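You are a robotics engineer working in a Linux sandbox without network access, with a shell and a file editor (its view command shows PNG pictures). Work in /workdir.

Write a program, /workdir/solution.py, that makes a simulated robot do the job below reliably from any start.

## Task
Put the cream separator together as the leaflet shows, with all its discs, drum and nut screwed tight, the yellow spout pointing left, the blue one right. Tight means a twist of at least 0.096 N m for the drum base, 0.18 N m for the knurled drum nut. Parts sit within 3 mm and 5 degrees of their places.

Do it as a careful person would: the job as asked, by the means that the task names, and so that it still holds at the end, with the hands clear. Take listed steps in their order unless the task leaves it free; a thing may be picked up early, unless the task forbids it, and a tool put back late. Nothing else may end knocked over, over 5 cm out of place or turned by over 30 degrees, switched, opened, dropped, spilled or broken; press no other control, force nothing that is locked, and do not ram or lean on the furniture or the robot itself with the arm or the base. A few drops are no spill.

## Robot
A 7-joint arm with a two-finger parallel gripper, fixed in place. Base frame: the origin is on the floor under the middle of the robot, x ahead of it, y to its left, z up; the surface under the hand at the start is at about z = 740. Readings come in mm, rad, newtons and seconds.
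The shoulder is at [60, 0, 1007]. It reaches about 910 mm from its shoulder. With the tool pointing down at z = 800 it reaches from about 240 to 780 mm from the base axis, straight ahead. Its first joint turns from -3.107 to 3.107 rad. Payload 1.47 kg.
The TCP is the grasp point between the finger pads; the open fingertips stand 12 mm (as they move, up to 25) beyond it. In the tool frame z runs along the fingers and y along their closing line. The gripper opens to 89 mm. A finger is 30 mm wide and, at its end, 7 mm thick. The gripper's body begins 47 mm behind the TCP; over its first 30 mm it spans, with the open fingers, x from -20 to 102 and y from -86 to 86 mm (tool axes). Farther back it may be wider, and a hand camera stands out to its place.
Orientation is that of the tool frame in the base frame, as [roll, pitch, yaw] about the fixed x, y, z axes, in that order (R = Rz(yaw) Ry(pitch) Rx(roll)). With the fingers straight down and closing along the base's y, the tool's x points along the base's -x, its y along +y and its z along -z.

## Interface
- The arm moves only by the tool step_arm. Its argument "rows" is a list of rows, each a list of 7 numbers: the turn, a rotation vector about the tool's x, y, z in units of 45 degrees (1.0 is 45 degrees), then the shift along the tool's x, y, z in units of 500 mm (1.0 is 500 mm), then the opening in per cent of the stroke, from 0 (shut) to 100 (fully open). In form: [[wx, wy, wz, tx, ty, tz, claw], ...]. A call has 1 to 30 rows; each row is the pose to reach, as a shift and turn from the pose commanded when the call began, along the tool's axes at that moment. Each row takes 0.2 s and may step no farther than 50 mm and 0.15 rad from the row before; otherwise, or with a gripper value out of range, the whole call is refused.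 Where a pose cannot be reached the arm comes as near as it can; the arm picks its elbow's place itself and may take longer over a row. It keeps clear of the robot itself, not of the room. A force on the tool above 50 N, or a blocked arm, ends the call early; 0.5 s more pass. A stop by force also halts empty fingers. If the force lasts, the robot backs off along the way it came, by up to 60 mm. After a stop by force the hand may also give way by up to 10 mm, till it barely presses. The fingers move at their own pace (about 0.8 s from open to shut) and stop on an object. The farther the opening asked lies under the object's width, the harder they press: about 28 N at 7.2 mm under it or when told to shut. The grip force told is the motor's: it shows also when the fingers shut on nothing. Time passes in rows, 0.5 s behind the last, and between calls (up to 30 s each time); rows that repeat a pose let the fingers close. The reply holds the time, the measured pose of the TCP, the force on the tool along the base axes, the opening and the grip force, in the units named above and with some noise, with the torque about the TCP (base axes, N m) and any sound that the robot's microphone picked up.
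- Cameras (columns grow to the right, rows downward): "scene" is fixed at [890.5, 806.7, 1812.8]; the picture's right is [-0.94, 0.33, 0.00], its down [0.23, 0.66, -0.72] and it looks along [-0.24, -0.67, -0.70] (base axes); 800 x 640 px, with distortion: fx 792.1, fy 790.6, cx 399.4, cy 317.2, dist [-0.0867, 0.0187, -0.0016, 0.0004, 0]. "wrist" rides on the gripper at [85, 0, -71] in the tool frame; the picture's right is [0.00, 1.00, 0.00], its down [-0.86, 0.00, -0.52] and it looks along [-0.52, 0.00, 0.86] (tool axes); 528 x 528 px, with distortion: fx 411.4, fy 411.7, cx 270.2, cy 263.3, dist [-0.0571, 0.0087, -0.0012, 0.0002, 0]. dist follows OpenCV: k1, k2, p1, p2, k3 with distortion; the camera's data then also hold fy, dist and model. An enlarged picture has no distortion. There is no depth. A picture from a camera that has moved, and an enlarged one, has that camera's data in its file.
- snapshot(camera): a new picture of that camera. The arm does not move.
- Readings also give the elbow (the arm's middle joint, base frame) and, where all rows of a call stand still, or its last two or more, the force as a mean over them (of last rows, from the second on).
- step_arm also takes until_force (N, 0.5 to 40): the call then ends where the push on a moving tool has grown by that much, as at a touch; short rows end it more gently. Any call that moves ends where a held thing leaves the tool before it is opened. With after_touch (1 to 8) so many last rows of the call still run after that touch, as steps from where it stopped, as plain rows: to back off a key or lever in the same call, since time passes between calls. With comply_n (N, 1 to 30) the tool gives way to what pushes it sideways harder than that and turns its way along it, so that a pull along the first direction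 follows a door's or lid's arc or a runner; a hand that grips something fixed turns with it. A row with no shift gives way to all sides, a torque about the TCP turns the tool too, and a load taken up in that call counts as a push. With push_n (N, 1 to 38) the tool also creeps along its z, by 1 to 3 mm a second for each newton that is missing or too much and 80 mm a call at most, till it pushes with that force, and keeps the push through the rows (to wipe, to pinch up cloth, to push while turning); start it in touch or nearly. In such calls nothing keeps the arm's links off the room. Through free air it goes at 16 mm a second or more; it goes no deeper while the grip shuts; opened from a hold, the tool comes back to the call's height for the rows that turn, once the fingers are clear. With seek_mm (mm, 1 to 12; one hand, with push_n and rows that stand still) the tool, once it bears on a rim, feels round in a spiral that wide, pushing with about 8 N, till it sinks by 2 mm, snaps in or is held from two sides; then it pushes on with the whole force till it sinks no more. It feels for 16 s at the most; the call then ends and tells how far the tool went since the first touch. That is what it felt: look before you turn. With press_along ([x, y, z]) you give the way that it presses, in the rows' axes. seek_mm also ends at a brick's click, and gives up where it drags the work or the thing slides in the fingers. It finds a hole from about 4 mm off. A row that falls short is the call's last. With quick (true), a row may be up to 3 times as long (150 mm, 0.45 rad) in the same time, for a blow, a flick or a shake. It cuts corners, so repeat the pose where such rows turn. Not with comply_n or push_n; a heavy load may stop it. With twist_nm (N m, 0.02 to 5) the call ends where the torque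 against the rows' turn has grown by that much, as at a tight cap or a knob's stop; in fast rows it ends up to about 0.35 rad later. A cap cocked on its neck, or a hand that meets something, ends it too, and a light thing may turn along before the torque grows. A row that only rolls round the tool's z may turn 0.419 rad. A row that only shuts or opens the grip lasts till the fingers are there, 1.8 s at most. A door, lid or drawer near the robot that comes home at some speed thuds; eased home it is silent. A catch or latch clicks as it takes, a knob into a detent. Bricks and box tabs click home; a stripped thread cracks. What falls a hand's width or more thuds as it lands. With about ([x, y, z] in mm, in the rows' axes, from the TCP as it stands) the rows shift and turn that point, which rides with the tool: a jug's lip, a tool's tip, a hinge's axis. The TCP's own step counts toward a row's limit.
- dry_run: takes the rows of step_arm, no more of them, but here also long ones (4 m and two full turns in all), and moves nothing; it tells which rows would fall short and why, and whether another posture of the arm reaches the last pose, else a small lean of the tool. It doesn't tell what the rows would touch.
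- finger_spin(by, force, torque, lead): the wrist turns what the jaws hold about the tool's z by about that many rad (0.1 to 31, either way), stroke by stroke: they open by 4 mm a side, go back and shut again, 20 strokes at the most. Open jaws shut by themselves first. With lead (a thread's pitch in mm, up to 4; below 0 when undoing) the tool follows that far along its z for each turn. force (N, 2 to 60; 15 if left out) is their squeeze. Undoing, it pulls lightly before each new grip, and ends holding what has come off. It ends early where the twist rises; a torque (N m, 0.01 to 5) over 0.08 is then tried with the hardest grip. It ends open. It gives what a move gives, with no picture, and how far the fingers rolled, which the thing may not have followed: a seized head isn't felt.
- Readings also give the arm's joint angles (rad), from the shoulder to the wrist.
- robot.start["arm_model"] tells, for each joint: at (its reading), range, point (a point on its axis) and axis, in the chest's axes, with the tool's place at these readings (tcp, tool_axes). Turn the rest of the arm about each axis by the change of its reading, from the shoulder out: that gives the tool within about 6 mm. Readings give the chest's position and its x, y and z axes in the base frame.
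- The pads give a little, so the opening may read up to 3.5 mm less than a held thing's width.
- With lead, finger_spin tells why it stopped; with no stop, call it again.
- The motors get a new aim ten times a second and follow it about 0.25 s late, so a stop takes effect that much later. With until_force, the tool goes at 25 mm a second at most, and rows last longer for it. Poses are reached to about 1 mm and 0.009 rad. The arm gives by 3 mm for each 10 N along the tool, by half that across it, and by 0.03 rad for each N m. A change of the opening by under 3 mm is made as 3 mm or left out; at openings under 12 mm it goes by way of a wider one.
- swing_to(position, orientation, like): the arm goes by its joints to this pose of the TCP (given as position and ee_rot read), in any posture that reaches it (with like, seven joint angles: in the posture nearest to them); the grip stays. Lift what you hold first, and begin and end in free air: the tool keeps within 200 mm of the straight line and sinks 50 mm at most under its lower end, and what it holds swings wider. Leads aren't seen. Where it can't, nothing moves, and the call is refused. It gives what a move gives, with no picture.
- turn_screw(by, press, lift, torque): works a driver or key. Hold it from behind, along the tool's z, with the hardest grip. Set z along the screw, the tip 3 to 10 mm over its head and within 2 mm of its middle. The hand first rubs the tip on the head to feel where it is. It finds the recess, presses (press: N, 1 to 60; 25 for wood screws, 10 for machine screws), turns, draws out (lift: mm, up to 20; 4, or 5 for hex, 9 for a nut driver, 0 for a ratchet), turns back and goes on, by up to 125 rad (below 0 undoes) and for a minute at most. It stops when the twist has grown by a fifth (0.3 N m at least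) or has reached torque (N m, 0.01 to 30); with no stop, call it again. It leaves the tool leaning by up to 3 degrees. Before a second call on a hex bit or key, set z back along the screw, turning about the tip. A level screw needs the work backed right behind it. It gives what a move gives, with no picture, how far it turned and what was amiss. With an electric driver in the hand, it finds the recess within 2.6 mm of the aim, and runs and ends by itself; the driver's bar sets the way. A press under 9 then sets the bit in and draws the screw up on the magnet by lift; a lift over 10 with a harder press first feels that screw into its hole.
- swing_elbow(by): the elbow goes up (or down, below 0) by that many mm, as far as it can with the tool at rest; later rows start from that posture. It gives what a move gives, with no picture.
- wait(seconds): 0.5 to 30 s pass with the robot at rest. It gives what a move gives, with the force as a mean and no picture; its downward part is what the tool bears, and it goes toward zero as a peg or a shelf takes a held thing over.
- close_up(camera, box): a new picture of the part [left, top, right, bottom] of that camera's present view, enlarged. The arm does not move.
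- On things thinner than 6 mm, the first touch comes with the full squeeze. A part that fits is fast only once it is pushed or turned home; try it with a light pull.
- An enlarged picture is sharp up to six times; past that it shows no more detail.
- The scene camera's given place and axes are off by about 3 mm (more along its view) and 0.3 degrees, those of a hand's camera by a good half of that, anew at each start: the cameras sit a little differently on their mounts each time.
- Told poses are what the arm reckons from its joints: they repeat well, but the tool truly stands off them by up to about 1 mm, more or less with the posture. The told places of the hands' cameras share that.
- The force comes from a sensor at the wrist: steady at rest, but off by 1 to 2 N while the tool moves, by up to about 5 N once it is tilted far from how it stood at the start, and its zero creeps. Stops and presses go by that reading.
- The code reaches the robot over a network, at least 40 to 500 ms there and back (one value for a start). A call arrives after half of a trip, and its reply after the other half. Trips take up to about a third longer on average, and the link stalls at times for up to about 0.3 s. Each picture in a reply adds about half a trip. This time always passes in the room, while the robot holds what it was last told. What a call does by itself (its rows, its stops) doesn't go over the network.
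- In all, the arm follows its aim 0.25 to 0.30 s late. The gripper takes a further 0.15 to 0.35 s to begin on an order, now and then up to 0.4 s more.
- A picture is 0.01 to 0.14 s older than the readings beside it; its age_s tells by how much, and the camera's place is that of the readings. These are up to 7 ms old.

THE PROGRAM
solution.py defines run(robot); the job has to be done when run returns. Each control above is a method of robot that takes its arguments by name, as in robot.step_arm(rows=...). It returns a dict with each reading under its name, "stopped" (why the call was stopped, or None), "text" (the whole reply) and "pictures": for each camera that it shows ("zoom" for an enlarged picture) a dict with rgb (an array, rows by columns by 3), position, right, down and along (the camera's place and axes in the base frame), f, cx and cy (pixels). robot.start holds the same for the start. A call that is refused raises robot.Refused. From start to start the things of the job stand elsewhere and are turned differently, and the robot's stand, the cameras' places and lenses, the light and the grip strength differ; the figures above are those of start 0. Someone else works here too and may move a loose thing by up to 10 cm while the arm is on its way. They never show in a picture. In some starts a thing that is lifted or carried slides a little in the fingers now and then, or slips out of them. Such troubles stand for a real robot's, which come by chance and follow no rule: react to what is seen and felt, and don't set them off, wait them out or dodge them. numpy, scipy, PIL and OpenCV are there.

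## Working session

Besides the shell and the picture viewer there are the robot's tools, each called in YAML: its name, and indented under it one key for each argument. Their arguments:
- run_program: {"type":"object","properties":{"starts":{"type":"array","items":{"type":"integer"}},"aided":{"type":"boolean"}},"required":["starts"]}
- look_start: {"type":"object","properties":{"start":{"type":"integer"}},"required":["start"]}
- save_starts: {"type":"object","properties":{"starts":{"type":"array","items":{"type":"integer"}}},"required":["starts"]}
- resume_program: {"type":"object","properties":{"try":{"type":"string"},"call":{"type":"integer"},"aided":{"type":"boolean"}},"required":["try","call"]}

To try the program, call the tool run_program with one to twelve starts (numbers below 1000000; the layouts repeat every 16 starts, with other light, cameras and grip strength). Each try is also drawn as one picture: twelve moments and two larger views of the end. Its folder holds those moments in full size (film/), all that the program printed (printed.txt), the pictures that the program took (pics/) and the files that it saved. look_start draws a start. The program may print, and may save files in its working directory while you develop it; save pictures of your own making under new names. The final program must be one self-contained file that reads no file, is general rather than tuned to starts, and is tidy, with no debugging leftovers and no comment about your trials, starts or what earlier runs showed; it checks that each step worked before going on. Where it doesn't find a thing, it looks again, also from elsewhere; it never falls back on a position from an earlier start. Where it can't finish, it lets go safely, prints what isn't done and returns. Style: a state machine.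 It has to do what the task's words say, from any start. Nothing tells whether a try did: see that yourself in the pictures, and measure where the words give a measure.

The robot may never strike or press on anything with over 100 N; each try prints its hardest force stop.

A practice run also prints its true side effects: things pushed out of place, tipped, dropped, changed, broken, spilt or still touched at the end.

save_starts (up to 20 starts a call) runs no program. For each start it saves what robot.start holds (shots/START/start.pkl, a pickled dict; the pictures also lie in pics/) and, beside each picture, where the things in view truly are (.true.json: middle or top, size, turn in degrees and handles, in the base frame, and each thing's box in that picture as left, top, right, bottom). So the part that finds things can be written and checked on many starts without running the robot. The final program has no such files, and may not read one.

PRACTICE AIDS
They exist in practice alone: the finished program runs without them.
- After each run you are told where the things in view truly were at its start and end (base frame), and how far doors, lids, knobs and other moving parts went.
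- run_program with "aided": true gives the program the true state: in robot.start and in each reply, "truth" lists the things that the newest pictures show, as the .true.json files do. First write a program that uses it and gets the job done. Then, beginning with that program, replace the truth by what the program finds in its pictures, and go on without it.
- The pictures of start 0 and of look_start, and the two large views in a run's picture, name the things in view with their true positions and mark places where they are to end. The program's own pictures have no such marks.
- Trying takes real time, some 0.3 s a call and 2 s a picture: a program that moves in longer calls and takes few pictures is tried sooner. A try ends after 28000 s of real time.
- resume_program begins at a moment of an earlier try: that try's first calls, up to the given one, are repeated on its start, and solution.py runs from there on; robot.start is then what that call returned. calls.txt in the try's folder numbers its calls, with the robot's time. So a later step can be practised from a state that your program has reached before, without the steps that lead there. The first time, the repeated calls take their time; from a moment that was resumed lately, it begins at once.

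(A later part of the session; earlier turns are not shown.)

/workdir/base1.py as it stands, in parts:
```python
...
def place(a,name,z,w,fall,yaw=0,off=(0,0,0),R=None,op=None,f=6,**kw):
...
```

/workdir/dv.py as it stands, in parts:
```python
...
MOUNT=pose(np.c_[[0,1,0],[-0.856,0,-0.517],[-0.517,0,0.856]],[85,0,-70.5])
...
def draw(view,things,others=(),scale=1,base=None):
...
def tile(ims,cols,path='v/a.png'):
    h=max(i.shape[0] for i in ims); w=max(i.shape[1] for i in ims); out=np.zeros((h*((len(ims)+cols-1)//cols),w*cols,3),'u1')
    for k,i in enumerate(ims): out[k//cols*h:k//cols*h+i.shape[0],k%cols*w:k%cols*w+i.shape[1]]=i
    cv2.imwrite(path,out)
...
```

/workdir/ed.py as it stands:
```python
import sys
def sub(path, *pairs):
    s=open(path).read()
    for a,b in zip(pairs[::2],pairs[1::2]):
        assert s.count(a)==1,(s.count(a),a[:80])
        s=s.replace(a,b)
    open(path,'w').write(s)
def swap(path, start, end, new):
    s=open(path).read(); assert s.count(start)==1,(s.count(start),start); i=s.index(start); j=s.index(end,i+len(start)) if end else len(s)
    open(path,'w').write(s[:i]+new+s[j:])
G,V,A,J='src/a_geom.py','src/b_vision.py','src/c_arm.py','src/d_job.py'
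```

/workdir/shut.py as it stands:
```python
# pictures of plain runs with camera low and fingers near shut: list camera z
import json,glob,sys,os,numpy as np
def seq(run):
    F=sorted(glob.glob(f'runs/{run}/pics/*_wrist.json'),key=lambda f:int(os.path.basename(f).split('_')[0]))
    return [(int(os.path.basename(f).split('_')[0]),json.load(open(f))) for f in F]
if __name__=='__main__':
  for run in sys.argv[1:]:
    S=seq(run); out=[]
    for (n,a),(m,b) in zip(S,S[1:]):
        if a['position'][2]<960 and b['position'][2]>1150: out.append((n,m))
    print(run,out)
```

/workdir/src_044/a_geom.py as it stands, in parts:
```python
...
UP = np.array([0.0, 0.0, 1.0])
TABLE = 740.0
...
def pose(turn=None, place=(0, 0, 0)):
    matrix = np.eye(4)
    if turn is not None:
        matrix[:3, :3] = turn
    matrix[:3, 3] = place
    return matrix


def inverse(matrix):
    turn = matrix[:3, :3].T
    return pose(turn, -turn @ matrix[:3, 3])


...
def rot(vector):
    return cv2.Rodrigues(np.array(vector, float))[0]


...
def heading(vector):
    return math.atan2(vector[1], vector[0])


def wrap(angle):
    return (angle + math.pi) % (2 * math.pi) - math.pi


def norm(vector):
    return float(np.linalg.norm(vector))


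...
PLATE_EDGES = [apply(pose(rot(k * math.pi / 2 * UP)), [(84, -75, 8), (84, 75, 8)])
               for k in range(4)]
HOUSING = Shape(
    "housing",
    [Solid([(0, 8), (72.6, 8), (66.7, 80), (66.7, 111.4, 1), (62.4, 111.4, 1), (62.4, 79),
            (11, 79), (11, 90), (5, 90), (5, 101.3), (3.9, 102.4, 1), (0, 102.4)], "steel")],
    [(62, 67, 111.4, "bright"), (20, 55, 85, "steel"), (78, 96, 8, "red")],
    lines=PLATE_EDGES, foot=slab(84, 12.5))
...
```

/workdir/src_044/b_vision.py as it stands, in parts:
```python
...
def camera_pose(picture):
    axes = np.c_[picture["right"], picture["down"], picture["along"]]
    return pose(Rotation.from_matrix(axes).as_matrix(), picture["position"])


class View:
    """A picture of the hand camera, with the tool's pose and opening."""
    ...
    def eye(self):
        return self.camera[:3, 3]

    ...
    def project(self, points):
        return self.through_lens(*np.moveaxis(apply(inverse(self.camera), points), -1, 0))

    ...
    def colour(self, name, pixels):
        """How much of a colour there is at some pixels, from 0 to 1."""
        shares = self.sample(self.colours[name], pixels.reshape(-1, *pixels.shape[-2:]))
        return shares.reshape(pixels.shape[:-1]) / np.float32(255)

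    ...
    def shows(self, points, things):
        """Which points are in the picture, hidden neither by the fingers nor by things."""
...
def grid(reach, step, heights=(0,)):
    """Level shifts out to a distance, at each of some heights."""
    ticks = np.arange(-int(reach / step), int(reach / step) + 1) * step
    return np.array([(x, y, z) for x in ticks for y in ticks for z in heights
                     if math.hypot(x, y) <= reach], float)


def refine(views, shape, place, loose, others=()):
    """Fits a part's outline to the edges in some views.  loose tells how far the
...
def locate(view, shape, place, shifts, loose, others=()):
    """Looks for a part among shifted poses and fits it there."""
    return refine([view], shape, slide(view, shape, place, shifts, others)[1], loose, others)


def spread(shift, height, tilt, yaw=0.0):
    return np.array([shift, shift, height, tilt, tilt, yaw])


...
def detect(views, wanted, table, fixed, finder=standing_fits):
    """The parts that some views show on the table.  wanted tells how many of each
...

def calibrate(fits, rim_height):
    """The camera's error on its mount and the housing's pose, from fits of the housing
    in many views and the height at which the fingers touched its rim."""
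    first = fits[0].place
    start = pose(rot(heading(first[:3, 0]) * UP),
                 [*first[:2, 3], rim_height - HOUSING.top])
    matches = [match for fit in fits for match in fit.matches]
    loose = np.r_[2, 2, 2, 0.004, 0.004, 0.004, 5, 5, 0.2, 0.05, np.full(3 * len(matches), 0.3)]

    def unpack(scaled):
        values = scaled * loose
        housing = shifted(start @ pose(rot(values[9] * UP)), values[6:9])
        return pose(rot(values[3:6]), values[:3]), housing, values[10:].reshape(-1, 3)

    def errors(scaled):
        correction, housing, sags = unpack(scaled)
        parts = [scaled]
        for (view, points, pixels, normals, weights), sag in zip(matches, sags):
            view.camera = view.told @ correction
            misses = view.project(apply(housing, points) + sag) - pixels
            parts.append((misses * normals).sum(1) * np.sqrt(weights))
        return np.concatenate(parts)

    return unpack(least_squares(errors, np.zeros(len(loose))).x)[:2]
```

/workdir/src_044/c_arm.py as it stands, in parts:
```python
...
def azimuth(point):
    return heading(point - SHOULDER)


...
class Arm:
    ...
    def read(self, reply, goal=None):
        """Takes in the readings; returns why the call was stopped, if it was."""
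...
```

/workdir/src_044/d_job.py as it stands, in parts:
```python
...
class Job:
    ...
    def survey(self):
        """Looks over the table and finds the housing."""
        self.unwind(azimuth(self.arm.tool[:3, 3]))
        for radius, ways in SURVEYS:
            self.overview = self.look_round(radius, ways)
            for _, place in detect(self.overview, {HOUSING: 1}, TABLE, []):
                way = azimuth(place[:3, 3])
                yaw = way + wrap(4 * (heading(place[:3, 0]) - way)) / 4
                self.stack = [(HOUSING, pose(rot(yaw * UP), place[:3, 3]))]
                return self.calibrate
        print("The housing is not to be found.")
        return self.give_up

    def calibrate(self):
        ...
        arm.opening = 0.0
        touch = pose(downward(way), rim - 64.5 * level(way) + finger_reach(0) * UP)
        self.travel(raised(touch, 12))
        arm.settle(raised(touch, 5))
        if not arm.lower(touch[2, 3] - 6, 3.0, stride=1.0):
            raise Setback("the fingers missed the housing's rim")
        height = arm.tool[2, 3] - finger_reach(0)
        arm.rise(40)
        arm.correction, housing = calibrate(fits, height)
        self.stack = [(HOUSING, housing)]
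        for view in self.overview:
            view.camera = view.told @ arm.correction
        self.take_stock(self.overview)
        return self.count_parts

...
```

run_program:
  starts: [109,118,119,120,121,122,123,124,125,126,127,128]
  aided: false

```text
start 109: the program ran to its end; ended at 1385 s after 760 calls; force stops 0; side effects: none; picture: runs/044_start109/film.png
truly, at the start (base frame, mm): rubber ring middle [292.0, -167.0, 747.0], turned -95.0 degrees; disc cone middle [528.0, 115.0, 773.0], turned -76.0 degrees; separator disc middle [312.0, 161.0, 752.0], turned -30.0 degrees; separator disc middle [319.0, 349.0, 752.0], turned -173.0 degrees; separator disc middle [300.0, 487.0, 752.0], turned 43.0 degrees; separator disc middle [415.0, 237.0, 752.0], turned -61.0 degrees; separator disc middle [490.0, 366.0, 752.0], turned -1.0 degrees; separator disc middle [474.0, 454.0, 752.0], turned -105.0 degrees; separator disc middle [606.0, 281.0, 752.0], turned -9.0 degrees; brass disc middle [582.0, 431.0, 758.0], turned -128.0 degrees; drum cover middle [291.0, -63.0, 778.0], turned -90.0 degrees; milk spout middle [504.0, -255.0, 764.0], turned 75.0 degrees; cream spout middle [685.0, -188.0, 760.0], turned -90.0 degrees; float chamber middle [431.0, -477.0, 767.0], turned 99.0 degrees; float middle [280.0, -473.0, 754.0], turned -70.0 degrees; separator bowl middle [791.0, 266.0, 791.0], turned -163.0 degrees
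truly, at the end (base frame, mm): milk spout middle [498.0, -50.0, 869.0], turned -90.0 degrees; cream spout middle [498.0, 30.0, 907.0], turned 90.0 degrees; float chamber middle [499.0, -11.0, 948.0], turned 144.0 degrees; separator bowl middle [498.0, -11.0, 1019.0], turned 138.0 degrees; milk tap middle [499.0, -11.0, 1036.0], turned -45.0 degrees
steel disc: it is no longer where it was seen
The separator is put together.

start 118: the program ran to its end; ended at 1674 s after 921 calls; force stops 0; side effects: none; picture: runs/044_start118/film.png
truly, at the start (base frame, mm): rubber ring middle [341.0, -168.0, 752.0], turned -91.0 degrees; disc cone middle [283.0, 39.0, 773.0], turned -101.0 degrees; separator disc middle [314.0, 157.0, 752.0], turned -51.0 degrees; separator disc middle [303.0, 288.0, 752.0], turned -11.0 degrees; separator disc middle [306.0, 389.0, 752.0], turned -80.0 degrees; separator disc middle [418.0, 257.0, 752.0], turned -82.0 degrees; separator disc middle [417.0, 351.0, 752.0], turned 26.0 degrees; separator disc middle [467.0, 464.0, 752.0], turned -122.0 degrees; separator disc middle [596.0, 131.0, 752.0], turned -116.0 degrees; brass disc middle [553.0, 357.0, 758.0], turned 28.0 degrees; drum cover middle [326.0, -71.0, 778.0], turned -84.0 degrees; milk spout middle [473.0, -223.0, 764.0], turned -95.0 degrees; cream spout middle [653.0, -319.0, 760.0], turned -94.0 degrees; float chamber middle [425.0, -459.0, 767.0], turned -154.0 degrees; float middle [265.0, -427.0, 754.0], turned 150.0 degrees; separator bowl middle [794.0, 174.0, 791.0], turned -144.0 degrees
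truly, at the end (base frame, mm): milk spout middle [498.0, -50.0, 869.0], turned -90.0 degrees; cream spout middle [498.0, 30.0, 907.0], turned 90.0 degrees; float chamber middle [498.0, -11.0, 948.0], turned -109.0 degrees; separator bowl middle [498.0, -10.0, 1019.0], turned -177.0 degrees; milk tap middle [498.0, -10.0, 1036.0], turned -59.0 degrees
steel disc: it is no longer where it was seen
steel disc: it is no longer where it was seen
steel disc: it is no longer where it was seen
steel disc: it is no longer where it was seen
steel disc: it is no longer where it was seen
steel disc: it is no longer where it was seen
steel disc: it is no longer where it was seen
steel disc: it is no longer where it was seen
The separator is put together.

start 119: the program ran to its end; ended at 1287 s after 733 calls; force stops 0; side effects: none; picture: runs/044_start119/film.png
truly, at the start (base frame, mm): rubber ring middle [370.0, -116.0, 752.0], turned -92.0 degrees; disc cone middle [378.0, 90.0, 773.0], turned -90.0 degrees; separator disc middle [343.0, 268.0, 752.0], turned -88.0 degrees; separator disc middle [325.0, 370.0, 752.0], turned 23.0 degrees; separator disc middle [349.0, 502.0, 752.0], turned -95.0 degrees; separator disc middle [455.0, 284.0, 752.0], turned -87.0 degrees; separator disc middle [442.0, 414.0, 752.0], turned 165.0 degrees; separator disc middle [605.0, 580.0, 752.0], turned 34.0 degrees; separator disc middle [563.0, 182.0, 752.0], turned -163.0 degrees; brass disc middle [557.0, 403.0, 758.0], turned 167.0 degrees; drum cover middle [353.0, -5.0, 778.0], turned 153.0 degrees; milk spout middle [529.0, -179.0, 764.0], turned -108.0 degrees; cream spout middle [729.0, -121.0, 760.0], turned 101.0 degrees; float chamber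 middle [361.0, -508.0, 767.0], turned 86.0 degrees; float middle [393.0, -351.0, 754.0], turned -86.0 degrees; separator bowl middle [762.0, 289.0, 791.0], turned 73.0 degrees
truly, at the end (base frame, mm): milk spout middle [548.0, 1.0, 869.0], turned -90.0 degrees; cream spout middle [548.0, 80.0, 907.0], turned 90.0 degrees; float chamber middle [548.0, 39.0, 948.0], turned 146.0 degrees; separator bowl middle [548.0, 39.0, 1019.0], turned 26.0 degrees; milk tap middle [548.0, 39.0, 1036.0], turned -60.0 degrees
steel disc: it does not sit in its place
The separator is put together.

start 120: the program ran to its end; ended at 1444 s after 799 calls; force stops 0; side effects: none; picture: runs/044_start120/film.png
truly, at the start (base frame, mm): rubber ring middle [376.0, -73.0, 752.0], turned -92.0 degrees; disc cone middle [369.0, 250.0, 773.0], turned 3.0 degrees; separator disc middle [370.0, 356.0, 752.0], turned -90.0 degrees; separator disc middle [346.0, 486.0, 752.0], turned -128.0 degrees; separator disc middle [344.0, 634.0, 752.0], turned -126.0 degrees; separator disc middle [452.0, 323.0, 752.0], turned -82.0 degrees; separator disc middle [451.0, 419.0, 752.0], turned -95.0 degrees; separator disc middle [478.0, 577.0, 752.0], turned 27.0 degrees; separator disc middle [581.0, 337.0, 752.0], turned -71.0 degrees; brass disc middle [648.0, 467.0, 758.0], turned 56.0 degrees; drum cover middle [357.0, 38.0, 778.0], turned -27.0 degrees; milk spout middle [524.0, -173.0, 764.0], turned -89.0 degrees; cream spout middle [709.0, -137.0, 760.0], turned -104.0 degrees; float chamber middle [423.0, -422.0, 767.0], turned 167.0 degrees; float middle [400.0, -242.0, 754.0], turned -177.0 degrees; separator bowl middle [742.0, 299.0, 791.0],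 turned -92.0 degrees
truly, at the end (base frame, mm): milk spout middle [548.0, 50.0, 869.0], turned -90.0 degrees; cream spout middle [548.0, 130.0, 907.0], turned 90.0 degrees; float chamber middle [548.0, 90.0, 948.0], turned -133.0 degrees; separator bowl middle [549.0, 89.0, 1019.0], turned -120.0 degrees; milk tap middle [548.0, 89.0, 1036.0], turned -45.0 degrees
steel disc: it is no longer where it was seen
The separator is put together.

start 121: the program ran to its end; ended at 1889 s after 1211 calls; force stops 0; side effects: none; picture: runs/044_start121/film.png
truly, at the start (base frame, mm): rubber ring middle [349.0, -158.0, 748.0], turned -101.0 degrees; disc cone middle [624.0, 106.0, 773.0], turned -84.0 degrees; separator disc middle [411.0, 243.0, 752.0], turned -90.0 degrees; separator disc middle [347.0, 335.0, 752.0], turned -84.0 degrees; separator disc middle [348.0, 458.0, 752.0], turned 45.0 degrees; separator disc middle [530.0, 246.0, 752.0], turned -174.0 degrees; separator disc middle [460.0, 335.0, 752.0], turned -100.0 degrees; separator disc middle [516.0, 430.0, 752.0], turned -170.0 degrees; separator disc middle [622.0, 210.0, 752.0], turned -9.0 degrees; brass disc middle [637.0, 334.0, 758.0], turned 97.0 degrees; drum cover middle [387.0, -48.0, 778.0], turned 64.0 degrees; milk spout middle [537.0, -281.0, 764.0], turned -87.0 degrees; cream spout middle [709.0, -265.0, 760.0], turned -96.0 degrees; float chamber middle [444.0, -513.0, 767.0], turned 49.0 degrees; float middle [411.0, -363.0, 754.0], turned 67.0 degrees; separator bowl middle [845.0, 210.0, 791.0], turned 92.0 degrees
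truly, at the end (base frame, mm): rubber ring middle [548.0, -10.0, 840.0], turned -86.0 degrees; disc cone middle [548.0, -10.0, 878.0], turned -115.0 degrees; separator disc middle [548.0, -10.0, 873.0], turned -119.0 degrees; separator disc middle [548.0, -10.0, 877.0], turned -139.0 degrees; separator disc middle [548.0, -9.0, 886.0], turned -15.0 degrees; separator disc middle [548.0, -10.0, 865.0], turned 156.0 degrees; separator disc middle [548.0, -10.0, 869.0], turned -113.0 degrees; separator disc middle [548.0, -9.0, 882.0], turned 146.0 degrees; separator disc middle [548.0, -10.0, 861.0], turned -25.0 degrees; brass disc middle [548.0, -16.0, 923.0], turned 67.0 degrees; drum cover middle [387.0, -48.0, 778.0], turned 64.0 degrees; milk spout middle [537.0, -281.0, 764.0], turned -87.0 degrees; cream spout middle [709.0, -265.0, 760.0], turned -96.0 degrees; float chamber middle [444.0, -513.0, 767.0], turned 49.0 degrees; float middle [411.0, -363.0, 754.0], turned 67.0 degrees; separator bowl middle [845.0, 210.0, 791.0], turned 92.0 degrees
steel disc: it is no longer where it was seen
brass disc: stopped in row 21: the held thing left the tool; the commanded pose is now the measured one
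brass disc: it is not in the fingers
brass disc: it does not sit in its place
brass disc: it is not on the table
brass disc: it does not sit in its place
brass disc: it is not on the table
brass disc: it does not sit in its place
brass disc: it is no longer where it was seen
brass disc: it is not on the table
brass disc: it does not sit in its place
brass disc: it is not on the table
brass disc: it does not sit in its place
brass disc: it is not on the table
brass disc: it does not sit in its place
brass disc: it is not on the table
Not done: brass disc, drum cover, drum nut, blue spout, yellow spout, float chamber, float, bowl, milk tap

start 122: the program ran to its end; ended at 1545 s after 793 calls; force stops 0; side effects: none; picture: runs/044_start122/film.png
truly, at the start (base frame, mm): rubber ring middle [341.0, -223.0, 752.0], turned -85.0 degrees; disc cone middle [505.0, 113.0, 773.0], turned 88.0 degrees; separator disc middle [370.0, 115.0, 752.0], turned -98.0 degrees; separator disc middle [312.0, 249.0, 752.0], turned 63.0 degrees; separator disc middle [357.0, 381.0, 752.0], turned -90.0 degrees; separator disc middle [408.0, 198.0, 752.0], turned -90.0 degrees; separator disc middle [505.0, 326.0, 752.0], turned 166.0 degrees; separator disc middle [321.0, 493.0, 752.0], turned 73.0 degrees; separator disc middle [501.0, 213.0, 752.0], turned -4.0 degrees; brass disc middle [601.0, 324.0, 758.0], turned 135.0 degrees; drum cover middle [303.0, -117.0, 778.0], turned -84.0 degrees; milk spout middle [477.0, -322.0, 764.0], turned -90.0 degrees; cream spout middle [676.0, -166.0, 760.0], turned 88.0 degrees; float chamber middle [420.0, -609.0, 767.0], turned -12.0 degrees; float middle [321.0, -407.0, 754.0], turned -89.0 degrees;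 separator bowl middle [665.0, 74.0, 791.0], turned -95.0 degrees
truly, at the end (base frame, mm): milk spout middle [498.0, -101.0, 869.0], turned -90.0 degrees; cream spout middle [498.0, -21.0, 907.0], turned 90.0 degrees; float chamber middle [498.0, -60.0, 948.0], turned 37.0 degrees; separator bowl middle [498.0, -61.0, 1019.0], turned -111.0 degrees; milk tap middle [499.0, -61.0, 1036.0], turned -45.0 degrees
steel disc: it does not sit in its place
float chamber: stopped in row 5: the held thing left the tool; the commanded pose is now the measured one
float chamber: it is not in the fingers
The separator is put together.

start 123: the program ran to its end; ended at 1290 s after 741 calls; force stops 0; side effects: none; picture: runs/044_start123/film.png
truly, at the start (base frame, mm): rubber ring middle [357.0, -45.0, 742.0], turned -121.0 degrees; disc cone middle [449.0, 153.0, 773.0], turned -70.0 degrees; separator disc middle [343.0, 275.0, 752.0], turned -71.0 degrees; separator disc middle [358.0, 392.0, 752.0], turned 22.0 degrees; separator disc middle [432.0, 593.0, 752.0], turned -24.0 degrees; separator disc middle [544.0, 175.0, 752.0], turned -100.0 degrees; separator disc middle [459.0, 278.0, 752.0], turned -95.0 degrees; separator disc middle [465.0, 395.0, 752.0], turned -2.0 degrees; separator disc middle [546.0, 264.0, 752.0], turned -100.0 degrees; brass disc middle [575.0, 436.0, 758.0], turned -40.0 degrees; drum cover middle [674.0, 94.0, 778.0], turned 77.0 degrees; milk spout middle [526.0, -206.0, 764.0], turned -99.0 degrees; cream spout middle [699.0, -192.0, 760.0], turned -95.0 degrees; float chamber middle [402.0, -458.0, 767.0], turned 72.0 degrees; float middle [351.0, 67.0, 754.0], turned -151.0 degrees; separator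 bowl middle [776.0, 349.0, 791.0], turned 138.0 degrees
truly, at the end (base frame, mm): milk spout middle [547.0, -1.0, 869.0], turned -90.0 degrees; cream spout middle [547.0, 80.0, 907.0], turned 90.0 degrees; float chamber middle [547.0, 41.0, 948.0], turned 132.0 degrees; separator bowl middle [548.0, 42.0, 1019.0], turned 154.0 degrees; milk tap middle [547.0, 41.0, 1036.0], turned -57.0 degrees
steel disc: it does not go in
The separator is put together.

start 124: the program ran to its end; ended at 1364 s after 796 calls; force stops 0; side effects: none; picture: runs/044_start124/film.png
truly, at the start (base frame, mm): rubber ring middle [315.0, -162.0, 752.0], turned -90.0 degrees; disc cone middle [426.0, 135.0, 773.0], turned -51.0 degrees; separator disc middle [294.0, 253.0, 752.0], turned 137.0 degrees; separator disc middle [294.0, 404.0, 752.0], turned 145.0 degrees; separator disc middle [366.0, 575.0, 752.0], turned 106.0 degrees; separator disc middle [394.0, 250.0, 752.0], turned 13.0 degrees; separator disc middle [397.0, 380.0, 752.0], turned 1.0 degrees; separator disc middle [486.0, 506.0, 752.0], turned 7.0 degrees; separator disc middle [492.0, 227.0, 752.0], turned -95.0 degrees; brass disc middle [512.0, 339.0, 758.0], turned 0.0 degrees; drum cover middle [369.0, -46.0, 778.0], turned 24.0 degrees; milk spout middle [498.0, -297.0, 764.0], turned -91.0 degrees; cream spout middle [669.0, -281.0, 760.0], turned -91.0 degrees; float chamber middle [385.0, -512.0, 767.0], turned -69.0 degrees; float middle [335.0, -318.0, 754.0], turned -91.0 degrees; separator bowl middle [705.0, 311.0, 791.0], turned -58.0 degrees
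truly, at the end (base frame, mm): milk spout middle [499.0, -51.0, 869.0], turned -90.0 degrees; cream spout middle [498.0, 30.0, 907.0], turned 90.0 degrees; float chamber middle [498.0, -10.0, 948.0], turned -9.0 degrees; separator bowl middle [499.0, -10.0, 1019.0], turned -86.0 degrees; milk tap middle [499.0, -11.0, 1036.0], turned -45.0 degrees
steel disc: it does not sit in its place
steel disc: it is no longer where it was seen
The separator is put together.

start 125: the program ran to its end; ended at 1345 s after 744 calls; force stops 0; side effects: none; picture: runs/044_start125/film.png
truly, at the start (base frame, mm): rubber ring middle [292.0, -167.0, 747.0], turned -95.0 degrees; disc cone middle [528.0, 115.0, 773.0], turned -76.0 degrees; separator disc middle [312.0, 161.0, 752.0], turned -30.0 degrees; separator disc middle [319.0, 349.0, 752.0], turned -173.0 degrees; separator disc middle [300.0, 487.0, 752.0], turned 43.0 degrees; separator disc middle [415.0, 237.0, 752.0], turned -61.0 degrees; separator disc middle [490.0, 366.0, 752.0], turned -1.0 degrees; separator disc middle [474.0, 454.0, 752.0], turned -105.0 degrees; separator disc middle [606.0, 281.0, 752.0], turned -9.0 degrees; brass disc middle [582.0, 431.0, 758.0], turned -128.0 degrees; drum cover middle [291.0, -63.0, 778.0], turned -90.0 degrees; milk spout middle [504.0, -255.0, 764.0], turned 75.0 degrees; cream spout middle [685.0, -188.0, 760.0], turned -90.0 degrees; float chamber middle [431.0, -477.0, 767.0], turned 99.0 degrees; float middle [280.0, -473.0, 754.0], turned -70.0 degrees; separator bowl middle [791.0, 266.0, 791.0], turned -163.0 degrees
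truly, at the end (base frame, mm): milk spout middle [498.0, -51.0, 869.0], turned -90.0 degrees; cream spout middle [498.0, 30.0, 907.0], turned 90.0 degrees; float chamber middle [498.0, -10.0, 948.0], turned 144.0 degrees; separator bowl middle [499.0, -10.0, 1019.0], turned -147.0 degrees; milk tap middle [499.0, -11.0, 1036.0], turned -45.0 degrees
The separator is put together.

start 126: the program ran to its end; ended at 1384 s after 757 calls; force stops 0; side effects: none; picture: runs/044_start126/film.png
truly, at the start (base frame, mm): rubber ring middle [358.0, -213.0, 751.0], turned -87.0 degrees; disc cone middle [375.0, -315.0, 773.0], turned -43.0 degrees; separator disc middle [349.0, 122.0, 752.0], turned -62.0 degrees; separator disc middle [346.0, 265.0, 752.0], turned 71.0 degrees; separator disc middle [332.0, 401.0, 752.0], turned 79.0 degrees; separator disc middle [563.0, 87.0, 752.0], turned -123.0 degrees; separator disc middle [452.0, 307.0, 752.0], turned -80.0 degrees; separator disc middle [518.0, 450.0, 752.0], turned -116.0 degrees; separator disc middle [459.0, 143.0, 752.0], turned -175.0 degrees; brass disc middle [554.0, 320.0, 758.0], turned -66.0 degrees; drum cover middle [414.0, -114.0, 778.0], turned -89.0 degrees; milk spout middle [537.0, -345.0, 764.0], turned -90.0 degrees; cream spout middle [717.0, -249.0, 760.0], turned 100.0 degrees; float chamber middle [346.0, -536.0, 767.0], turned -135.0 degrees; float middle [495.0, -526.0, 754.0], turned 128.0 degrees; separator bowl middle [845.0, 190.0, 791.0], turned -108.0 degrees
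truly, at the end (base frame, mm): milk spout middle [544.0, -100.0, 869.0], turned -95.0 degrees; cream spout middle [552.0, -20.0, 907.0], turned 85.0 degrees; float chamber middle [548.0, -61.0, 948.0], turned -82.0 degrees; separator bowl middle [548.0, -61.0, 1019.0], turned -175.0 degrees; milk tap middle [548.0, -61.0, 1036.0], turned -50.0 degrees
drum base: it is no longer where it was seen
The separator is put together.

start 127: the program ran to its end; ended at 1357 s after 743 calls; force stops 0; side effects: none; picture: runs/044_start127/film.png
truly, at the start (base frame, mm): rubber ring middle [344.0, -172.0, 751.0], turned -88.0 degrees; disc cone middle [519.0, 113.0, 773.0], turned -89.0 degrees; separator disc middle [305.0, 208.0, 752.0], turned -154.0 degrees; separator disc middle [275.0, 325.0, 752.0], turned 134.0 degrees; separator disc middle [327.0, 447.0, 752.0], turned -18.0 degrees; separator disc middle [446.0, 217.0, 752.0], turned -12.0 degrees; separator disc middle [370.0, 334.0, 752.0], turned -99.0 degrees; separator disc middle [533.0, 466.0, 752.0], turned -146.0 degrees; separator disc middle [542.0, 204.0, 752.0], turned 74.0 degrees; brass disc middle [588.0, 361.0, 758.0], turned -122.0 degrees; drum cover middle [334.0, -59.0, 778.0], turned 22.0 degrees; milk spout middle [488.0, -228.0, 764.0], turned -82.0 degrees; cream spout middle [679.0, -229.0, 760.0], turned -94.0 degrees; float chamber middle [434.0, -461.0, 767.0], turned 97.0 degrees; float middle [257.0, -301.0, 754.0], turned -140.0 degrees; separator bowl middle [797.0, 229.0, 791.0], turned 49.0 degrees
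truly, at the end (base frame, mm): milk spout middle [499.0, -50.0, 869.0], turned -90.0 degrees; cream spout middle [498.0, 30.0, 907.0], turned 90.0 degrees; float chamber middle [499.0, -10.0, 948.0], turned 143.0 degrees; separator bowl middle [498.0, -10.0, 1019.0], turned 3.0 degrees; milk tap middle [499.0, -10.0, 1036.0], turned -45.0 degrees
The separator is put together.

start 128: the program ran to its end; ended at 1433 s after 795 calls; force stops 0; side effects: none; picture: runs/044_start128/film.png
truly, at the start (base frame, mm): rubber ring middle [193.0, -267.0, 752.0], turned -135.0 degrees; disc cone middle [331.0, -177.0, 773.0], turned -128.0 degrees; separator disc middle [456.0, 42.0, 752.0], turned -145.0 degrees; separator disc middle [536.0, 87.0, 752.0], turned -138.0 degrees; separator disc middle [670.0, 223.0, 752.0], turned -102.0 degrees; separator disc middle [485.0, -184.0, 752.0], turned -97.0 degrees; separator disc middle [687.0, 18.0, 752.0], turned -36.0 degrees; separator disc middle [814.0, 75.0, 752.0], turned -81.0 degrees; separator disc middle [557.0, -59.0, 752.0], turned 8.0 degrees; brass disc middle [829.0, -69.0, 758.0], turned -132.0 degrees; drum cover middle [546.0, -385.0, 778.0], turned 102.0 degrees; milk spout middle [246.0, -440.0, 764.0], turned -139.0 degrees; cream spout middle [407.0, -558.0, 760.0], turned -148.0 degrees; float chamber middle [-7.0, -539.0, 767.0], turned -7.0 degrees; float middle [51.0, -396.0, 754.0], turned -148.0 degrees; separator bowl middle [785.0, -238.0, 791.0], turned 44.0 degrees
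truly, at the end (base frame, mm): milk spout middle [387.0, -317.0, 869.0], turned -135.0 degrees; cream spout middle [445.0, -260.0, 907.0], turned 45.0 degrees; float chamber middle [416.0, -289.0, 948.0], turned 53.0 degrees; separator bowl middle [416.0, -290.0, 1019.0], turned 42.0 degrees; milk tap middle [417.0, -291.0, 1036.0], turned -90.0 degrees
steel disc: it does not sit in its place
brass disc: stopped in row 8: the held thing left the tool; the commanded pose is now the measured one
brass disc: it is not in the fingers
The separator is put together.
```

```bash
cd /workdir
cat > t62.py <<'E'
# replay the housing's yaw from the pictures of plain runs
exec(open('dv.py').read())
from shut import seq
def views_of(run,idx):
    S=seq(run); out=[]
    for n,pic in [S[i] for i in idx]:
        rgb=np.array(Image.open(f'runs/{run}/pics/{n:03d}_wrist.png').convert('RGB'))
        out.append(View(dict(pic,rgb=rgb),camera_pose(pic)@inverse(MOUNT),MOUNT,pose(),89.))
    return out
if __name__=='__main__':
  for run in sys.argv[1:]:
    ov=views_of(run,range(1,7)); (_,place),=detect(ov,{HOUSING:1},TABLE,[])
    way=azimuth(place[:3,3]); yaw=way+wrap(4*(heading(place[:3,0])-way))/4; H=pose(rot(yaw*UP),place[:3,3])
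    cv=[v for v in views_of(run,range(7,14)) if v.eye[2]<1150 and norm(v.eye[:2]-H[:2,3])<260]
    fits=[locate(v,HOUSING,H,grid(9,1.0,np.arange(-9,10,1.5)),spread(3,2,0.004,0.05)) for v in cv]
    good=[f for f in fits if f.good]
    ims=[draw(v,[f.thing],scale=.7) for v,f in zip(cv,fits)]
    c,h=calibrate(good,852.)
    print(run,'survey %.1f'%math.degrees(yaw),'fits',['%.1f(%.2f)'%(math.degrees(heading(f.place[:3,0])),f.support) for f in fits],'final %.1f'%math.degrees(heading(h[:3,0])),flush=True)
    if len(sys.argv)==2: tile(ims,4)
E
rm -f v/a.png; python3 t62.py 044_start126
```

```text
044_start126 survey -5.6 fits ['-4.5(0.68)', '-5.9(0.65)', '-5.5(0.68)', '-2.3(0.80)', '-5.6(0.73)', '-5.1(0.73)', '-5.3(0.67)'] final -5.2
```

View /workdir/v/a.png

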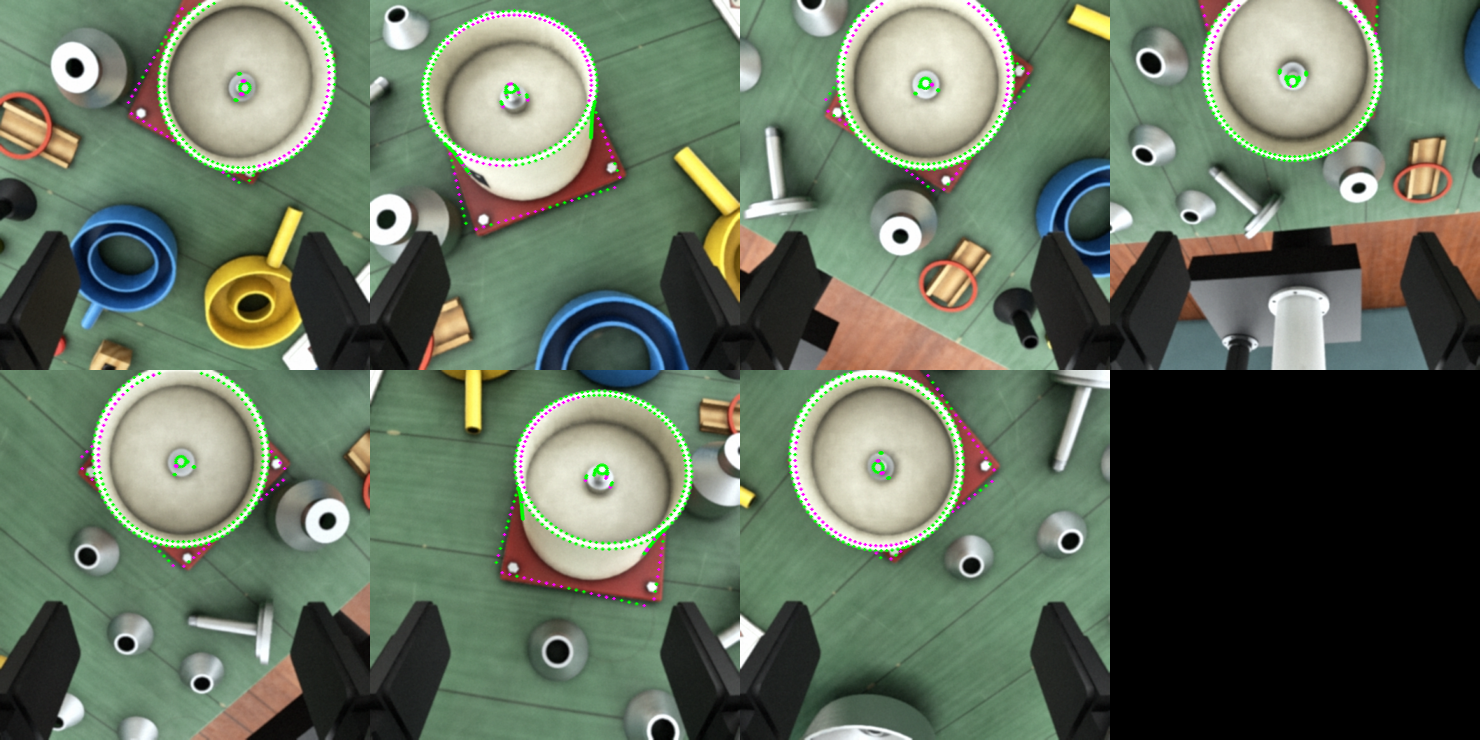

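```bash
cd /workdir && python3 - <<'E'
from ed import *
sub(V,'''def calibrate(fits, rim_height):
''','''def square_up(fits, way):
    """Fits of the housing, turned to where the red of its plate shows in all their views.
    Of the plate's four sides, the back is the one that faces some way most nearly."""
    turns = np.array([rot((way + yaw) * UP) for yaw in np.radians(np.arange(-45, 45))])
    edges = np.vstack([np.linspace(*edge, 12) for edge in PLATE_EDGES]) @ turns.transpose(0, 2, 1)
    views, scores = [fit.matches[0][0] for fit in fits], 0
    for view, fit in zip(views, fits):
        inner, outer = (fit.place[:3, 3] + edges * [scale, scale, 1] for scale in (0.96, 1.06))
        shown = view.shows(inner.reshape(-1, 3), [(HOUSING.body, fit.place)])
        red = view.colour("red", view.project(inner)) - view.colour("red", view.project(outer))
        scores += (red * shown.reshape(red.shape)).sum(1)
    turn = turns[np.argmax(sum(np.roll(scores, shift) for shift in range(-2, 3)))]
    return [refine([view], HOUSING, pose(turn, fit.place[:3, 3]), spread(3, 2, 0.004, 0.05))
            for view, fit in zip(views, fits)]


def calibrate(fits, rim_height):
''')
sub(J,'''            for _, place in detect(self.overview, {HOUSING: 1}, TABLE, []):
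                way = azimuth(place[:3, 3])
                yaw = way + wrap(4 * (heading(place[:3, 0]) - way)) / 4
                self.stack = [(HOUSING, pose(rot(yaw * UP), place[:3, 3]))]
                return self.calibrate
''','''            self.stack = detect(self.overview, {HOUSING: 1}, TABLE, [])
            if self.stack:
                return self.calibrate
''',
'''calibrate(fits, height)''','''calibrate(square_up(fits, way), height)''')
sub('t62.py','''    c,h=calibrate(good,852.)''','''    t0=time.time(); fits=good=square_up(good,way); dt=time.time()-t0; c,h=calibrate(good,852.)''',
"""'fits',['%.1f(%.2f)'%(math.degrees(heading(f.place[:3,0])),f.support) for f in fits]""","""'fits %.1f..%.1f'%(min(math.degrees(heading(f.place[:3,0])) for f in fits),max(math.degrees(heading(f.place[:3,0])) for f in fits)),len(fits),'%.1fs'%dt""",
"""H=pose(rot(yaw*UP),place[:3,3])""","""H=place""")
E
export OMP_NUM_THREADS=1 OPENBLAS_NUM_THREADS=1
(python3 t62.py $(ls runs | grep -E "^(039|044)") > /tmp/o1 2>&1 &); (python3 t62.py $(ls runs | grep -E "^(040|038)") > /tmp/o2 2>&1 &)
python3 - <<'E'
import cv2,numpy as np
from shut import seq
run='044_start121'; S=seq(run)
near=[n for n,a in S if n>520 and abs(a['position'][0]-548)<260 and abs(a['position'][1]+10)<260 and a['position'][2]<1190]
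print(near)
ims=[]
for k in near[:8]:
    im=cv2.imread(f'runs/{run}/pics/{k:03d}_wrist.png')[60:400,100:440]; im=cv2.resize(im,(400,400)); cv2.putText(im,f'{k}',(4,18),0,.6,(0,255,255),2); ims.append(im)
cv2.imwrite('v/a.png',np.vstack([np.hstack(ims[i:i+4]) for i in range(0,len(ims),4)]))
E
```

```text
[523, 529, 533, 538, 646, 651, 656, 759, 764, 769, 944, 948, 953, 1056, 1061, 1066, 1168, 1172, 1177]
```

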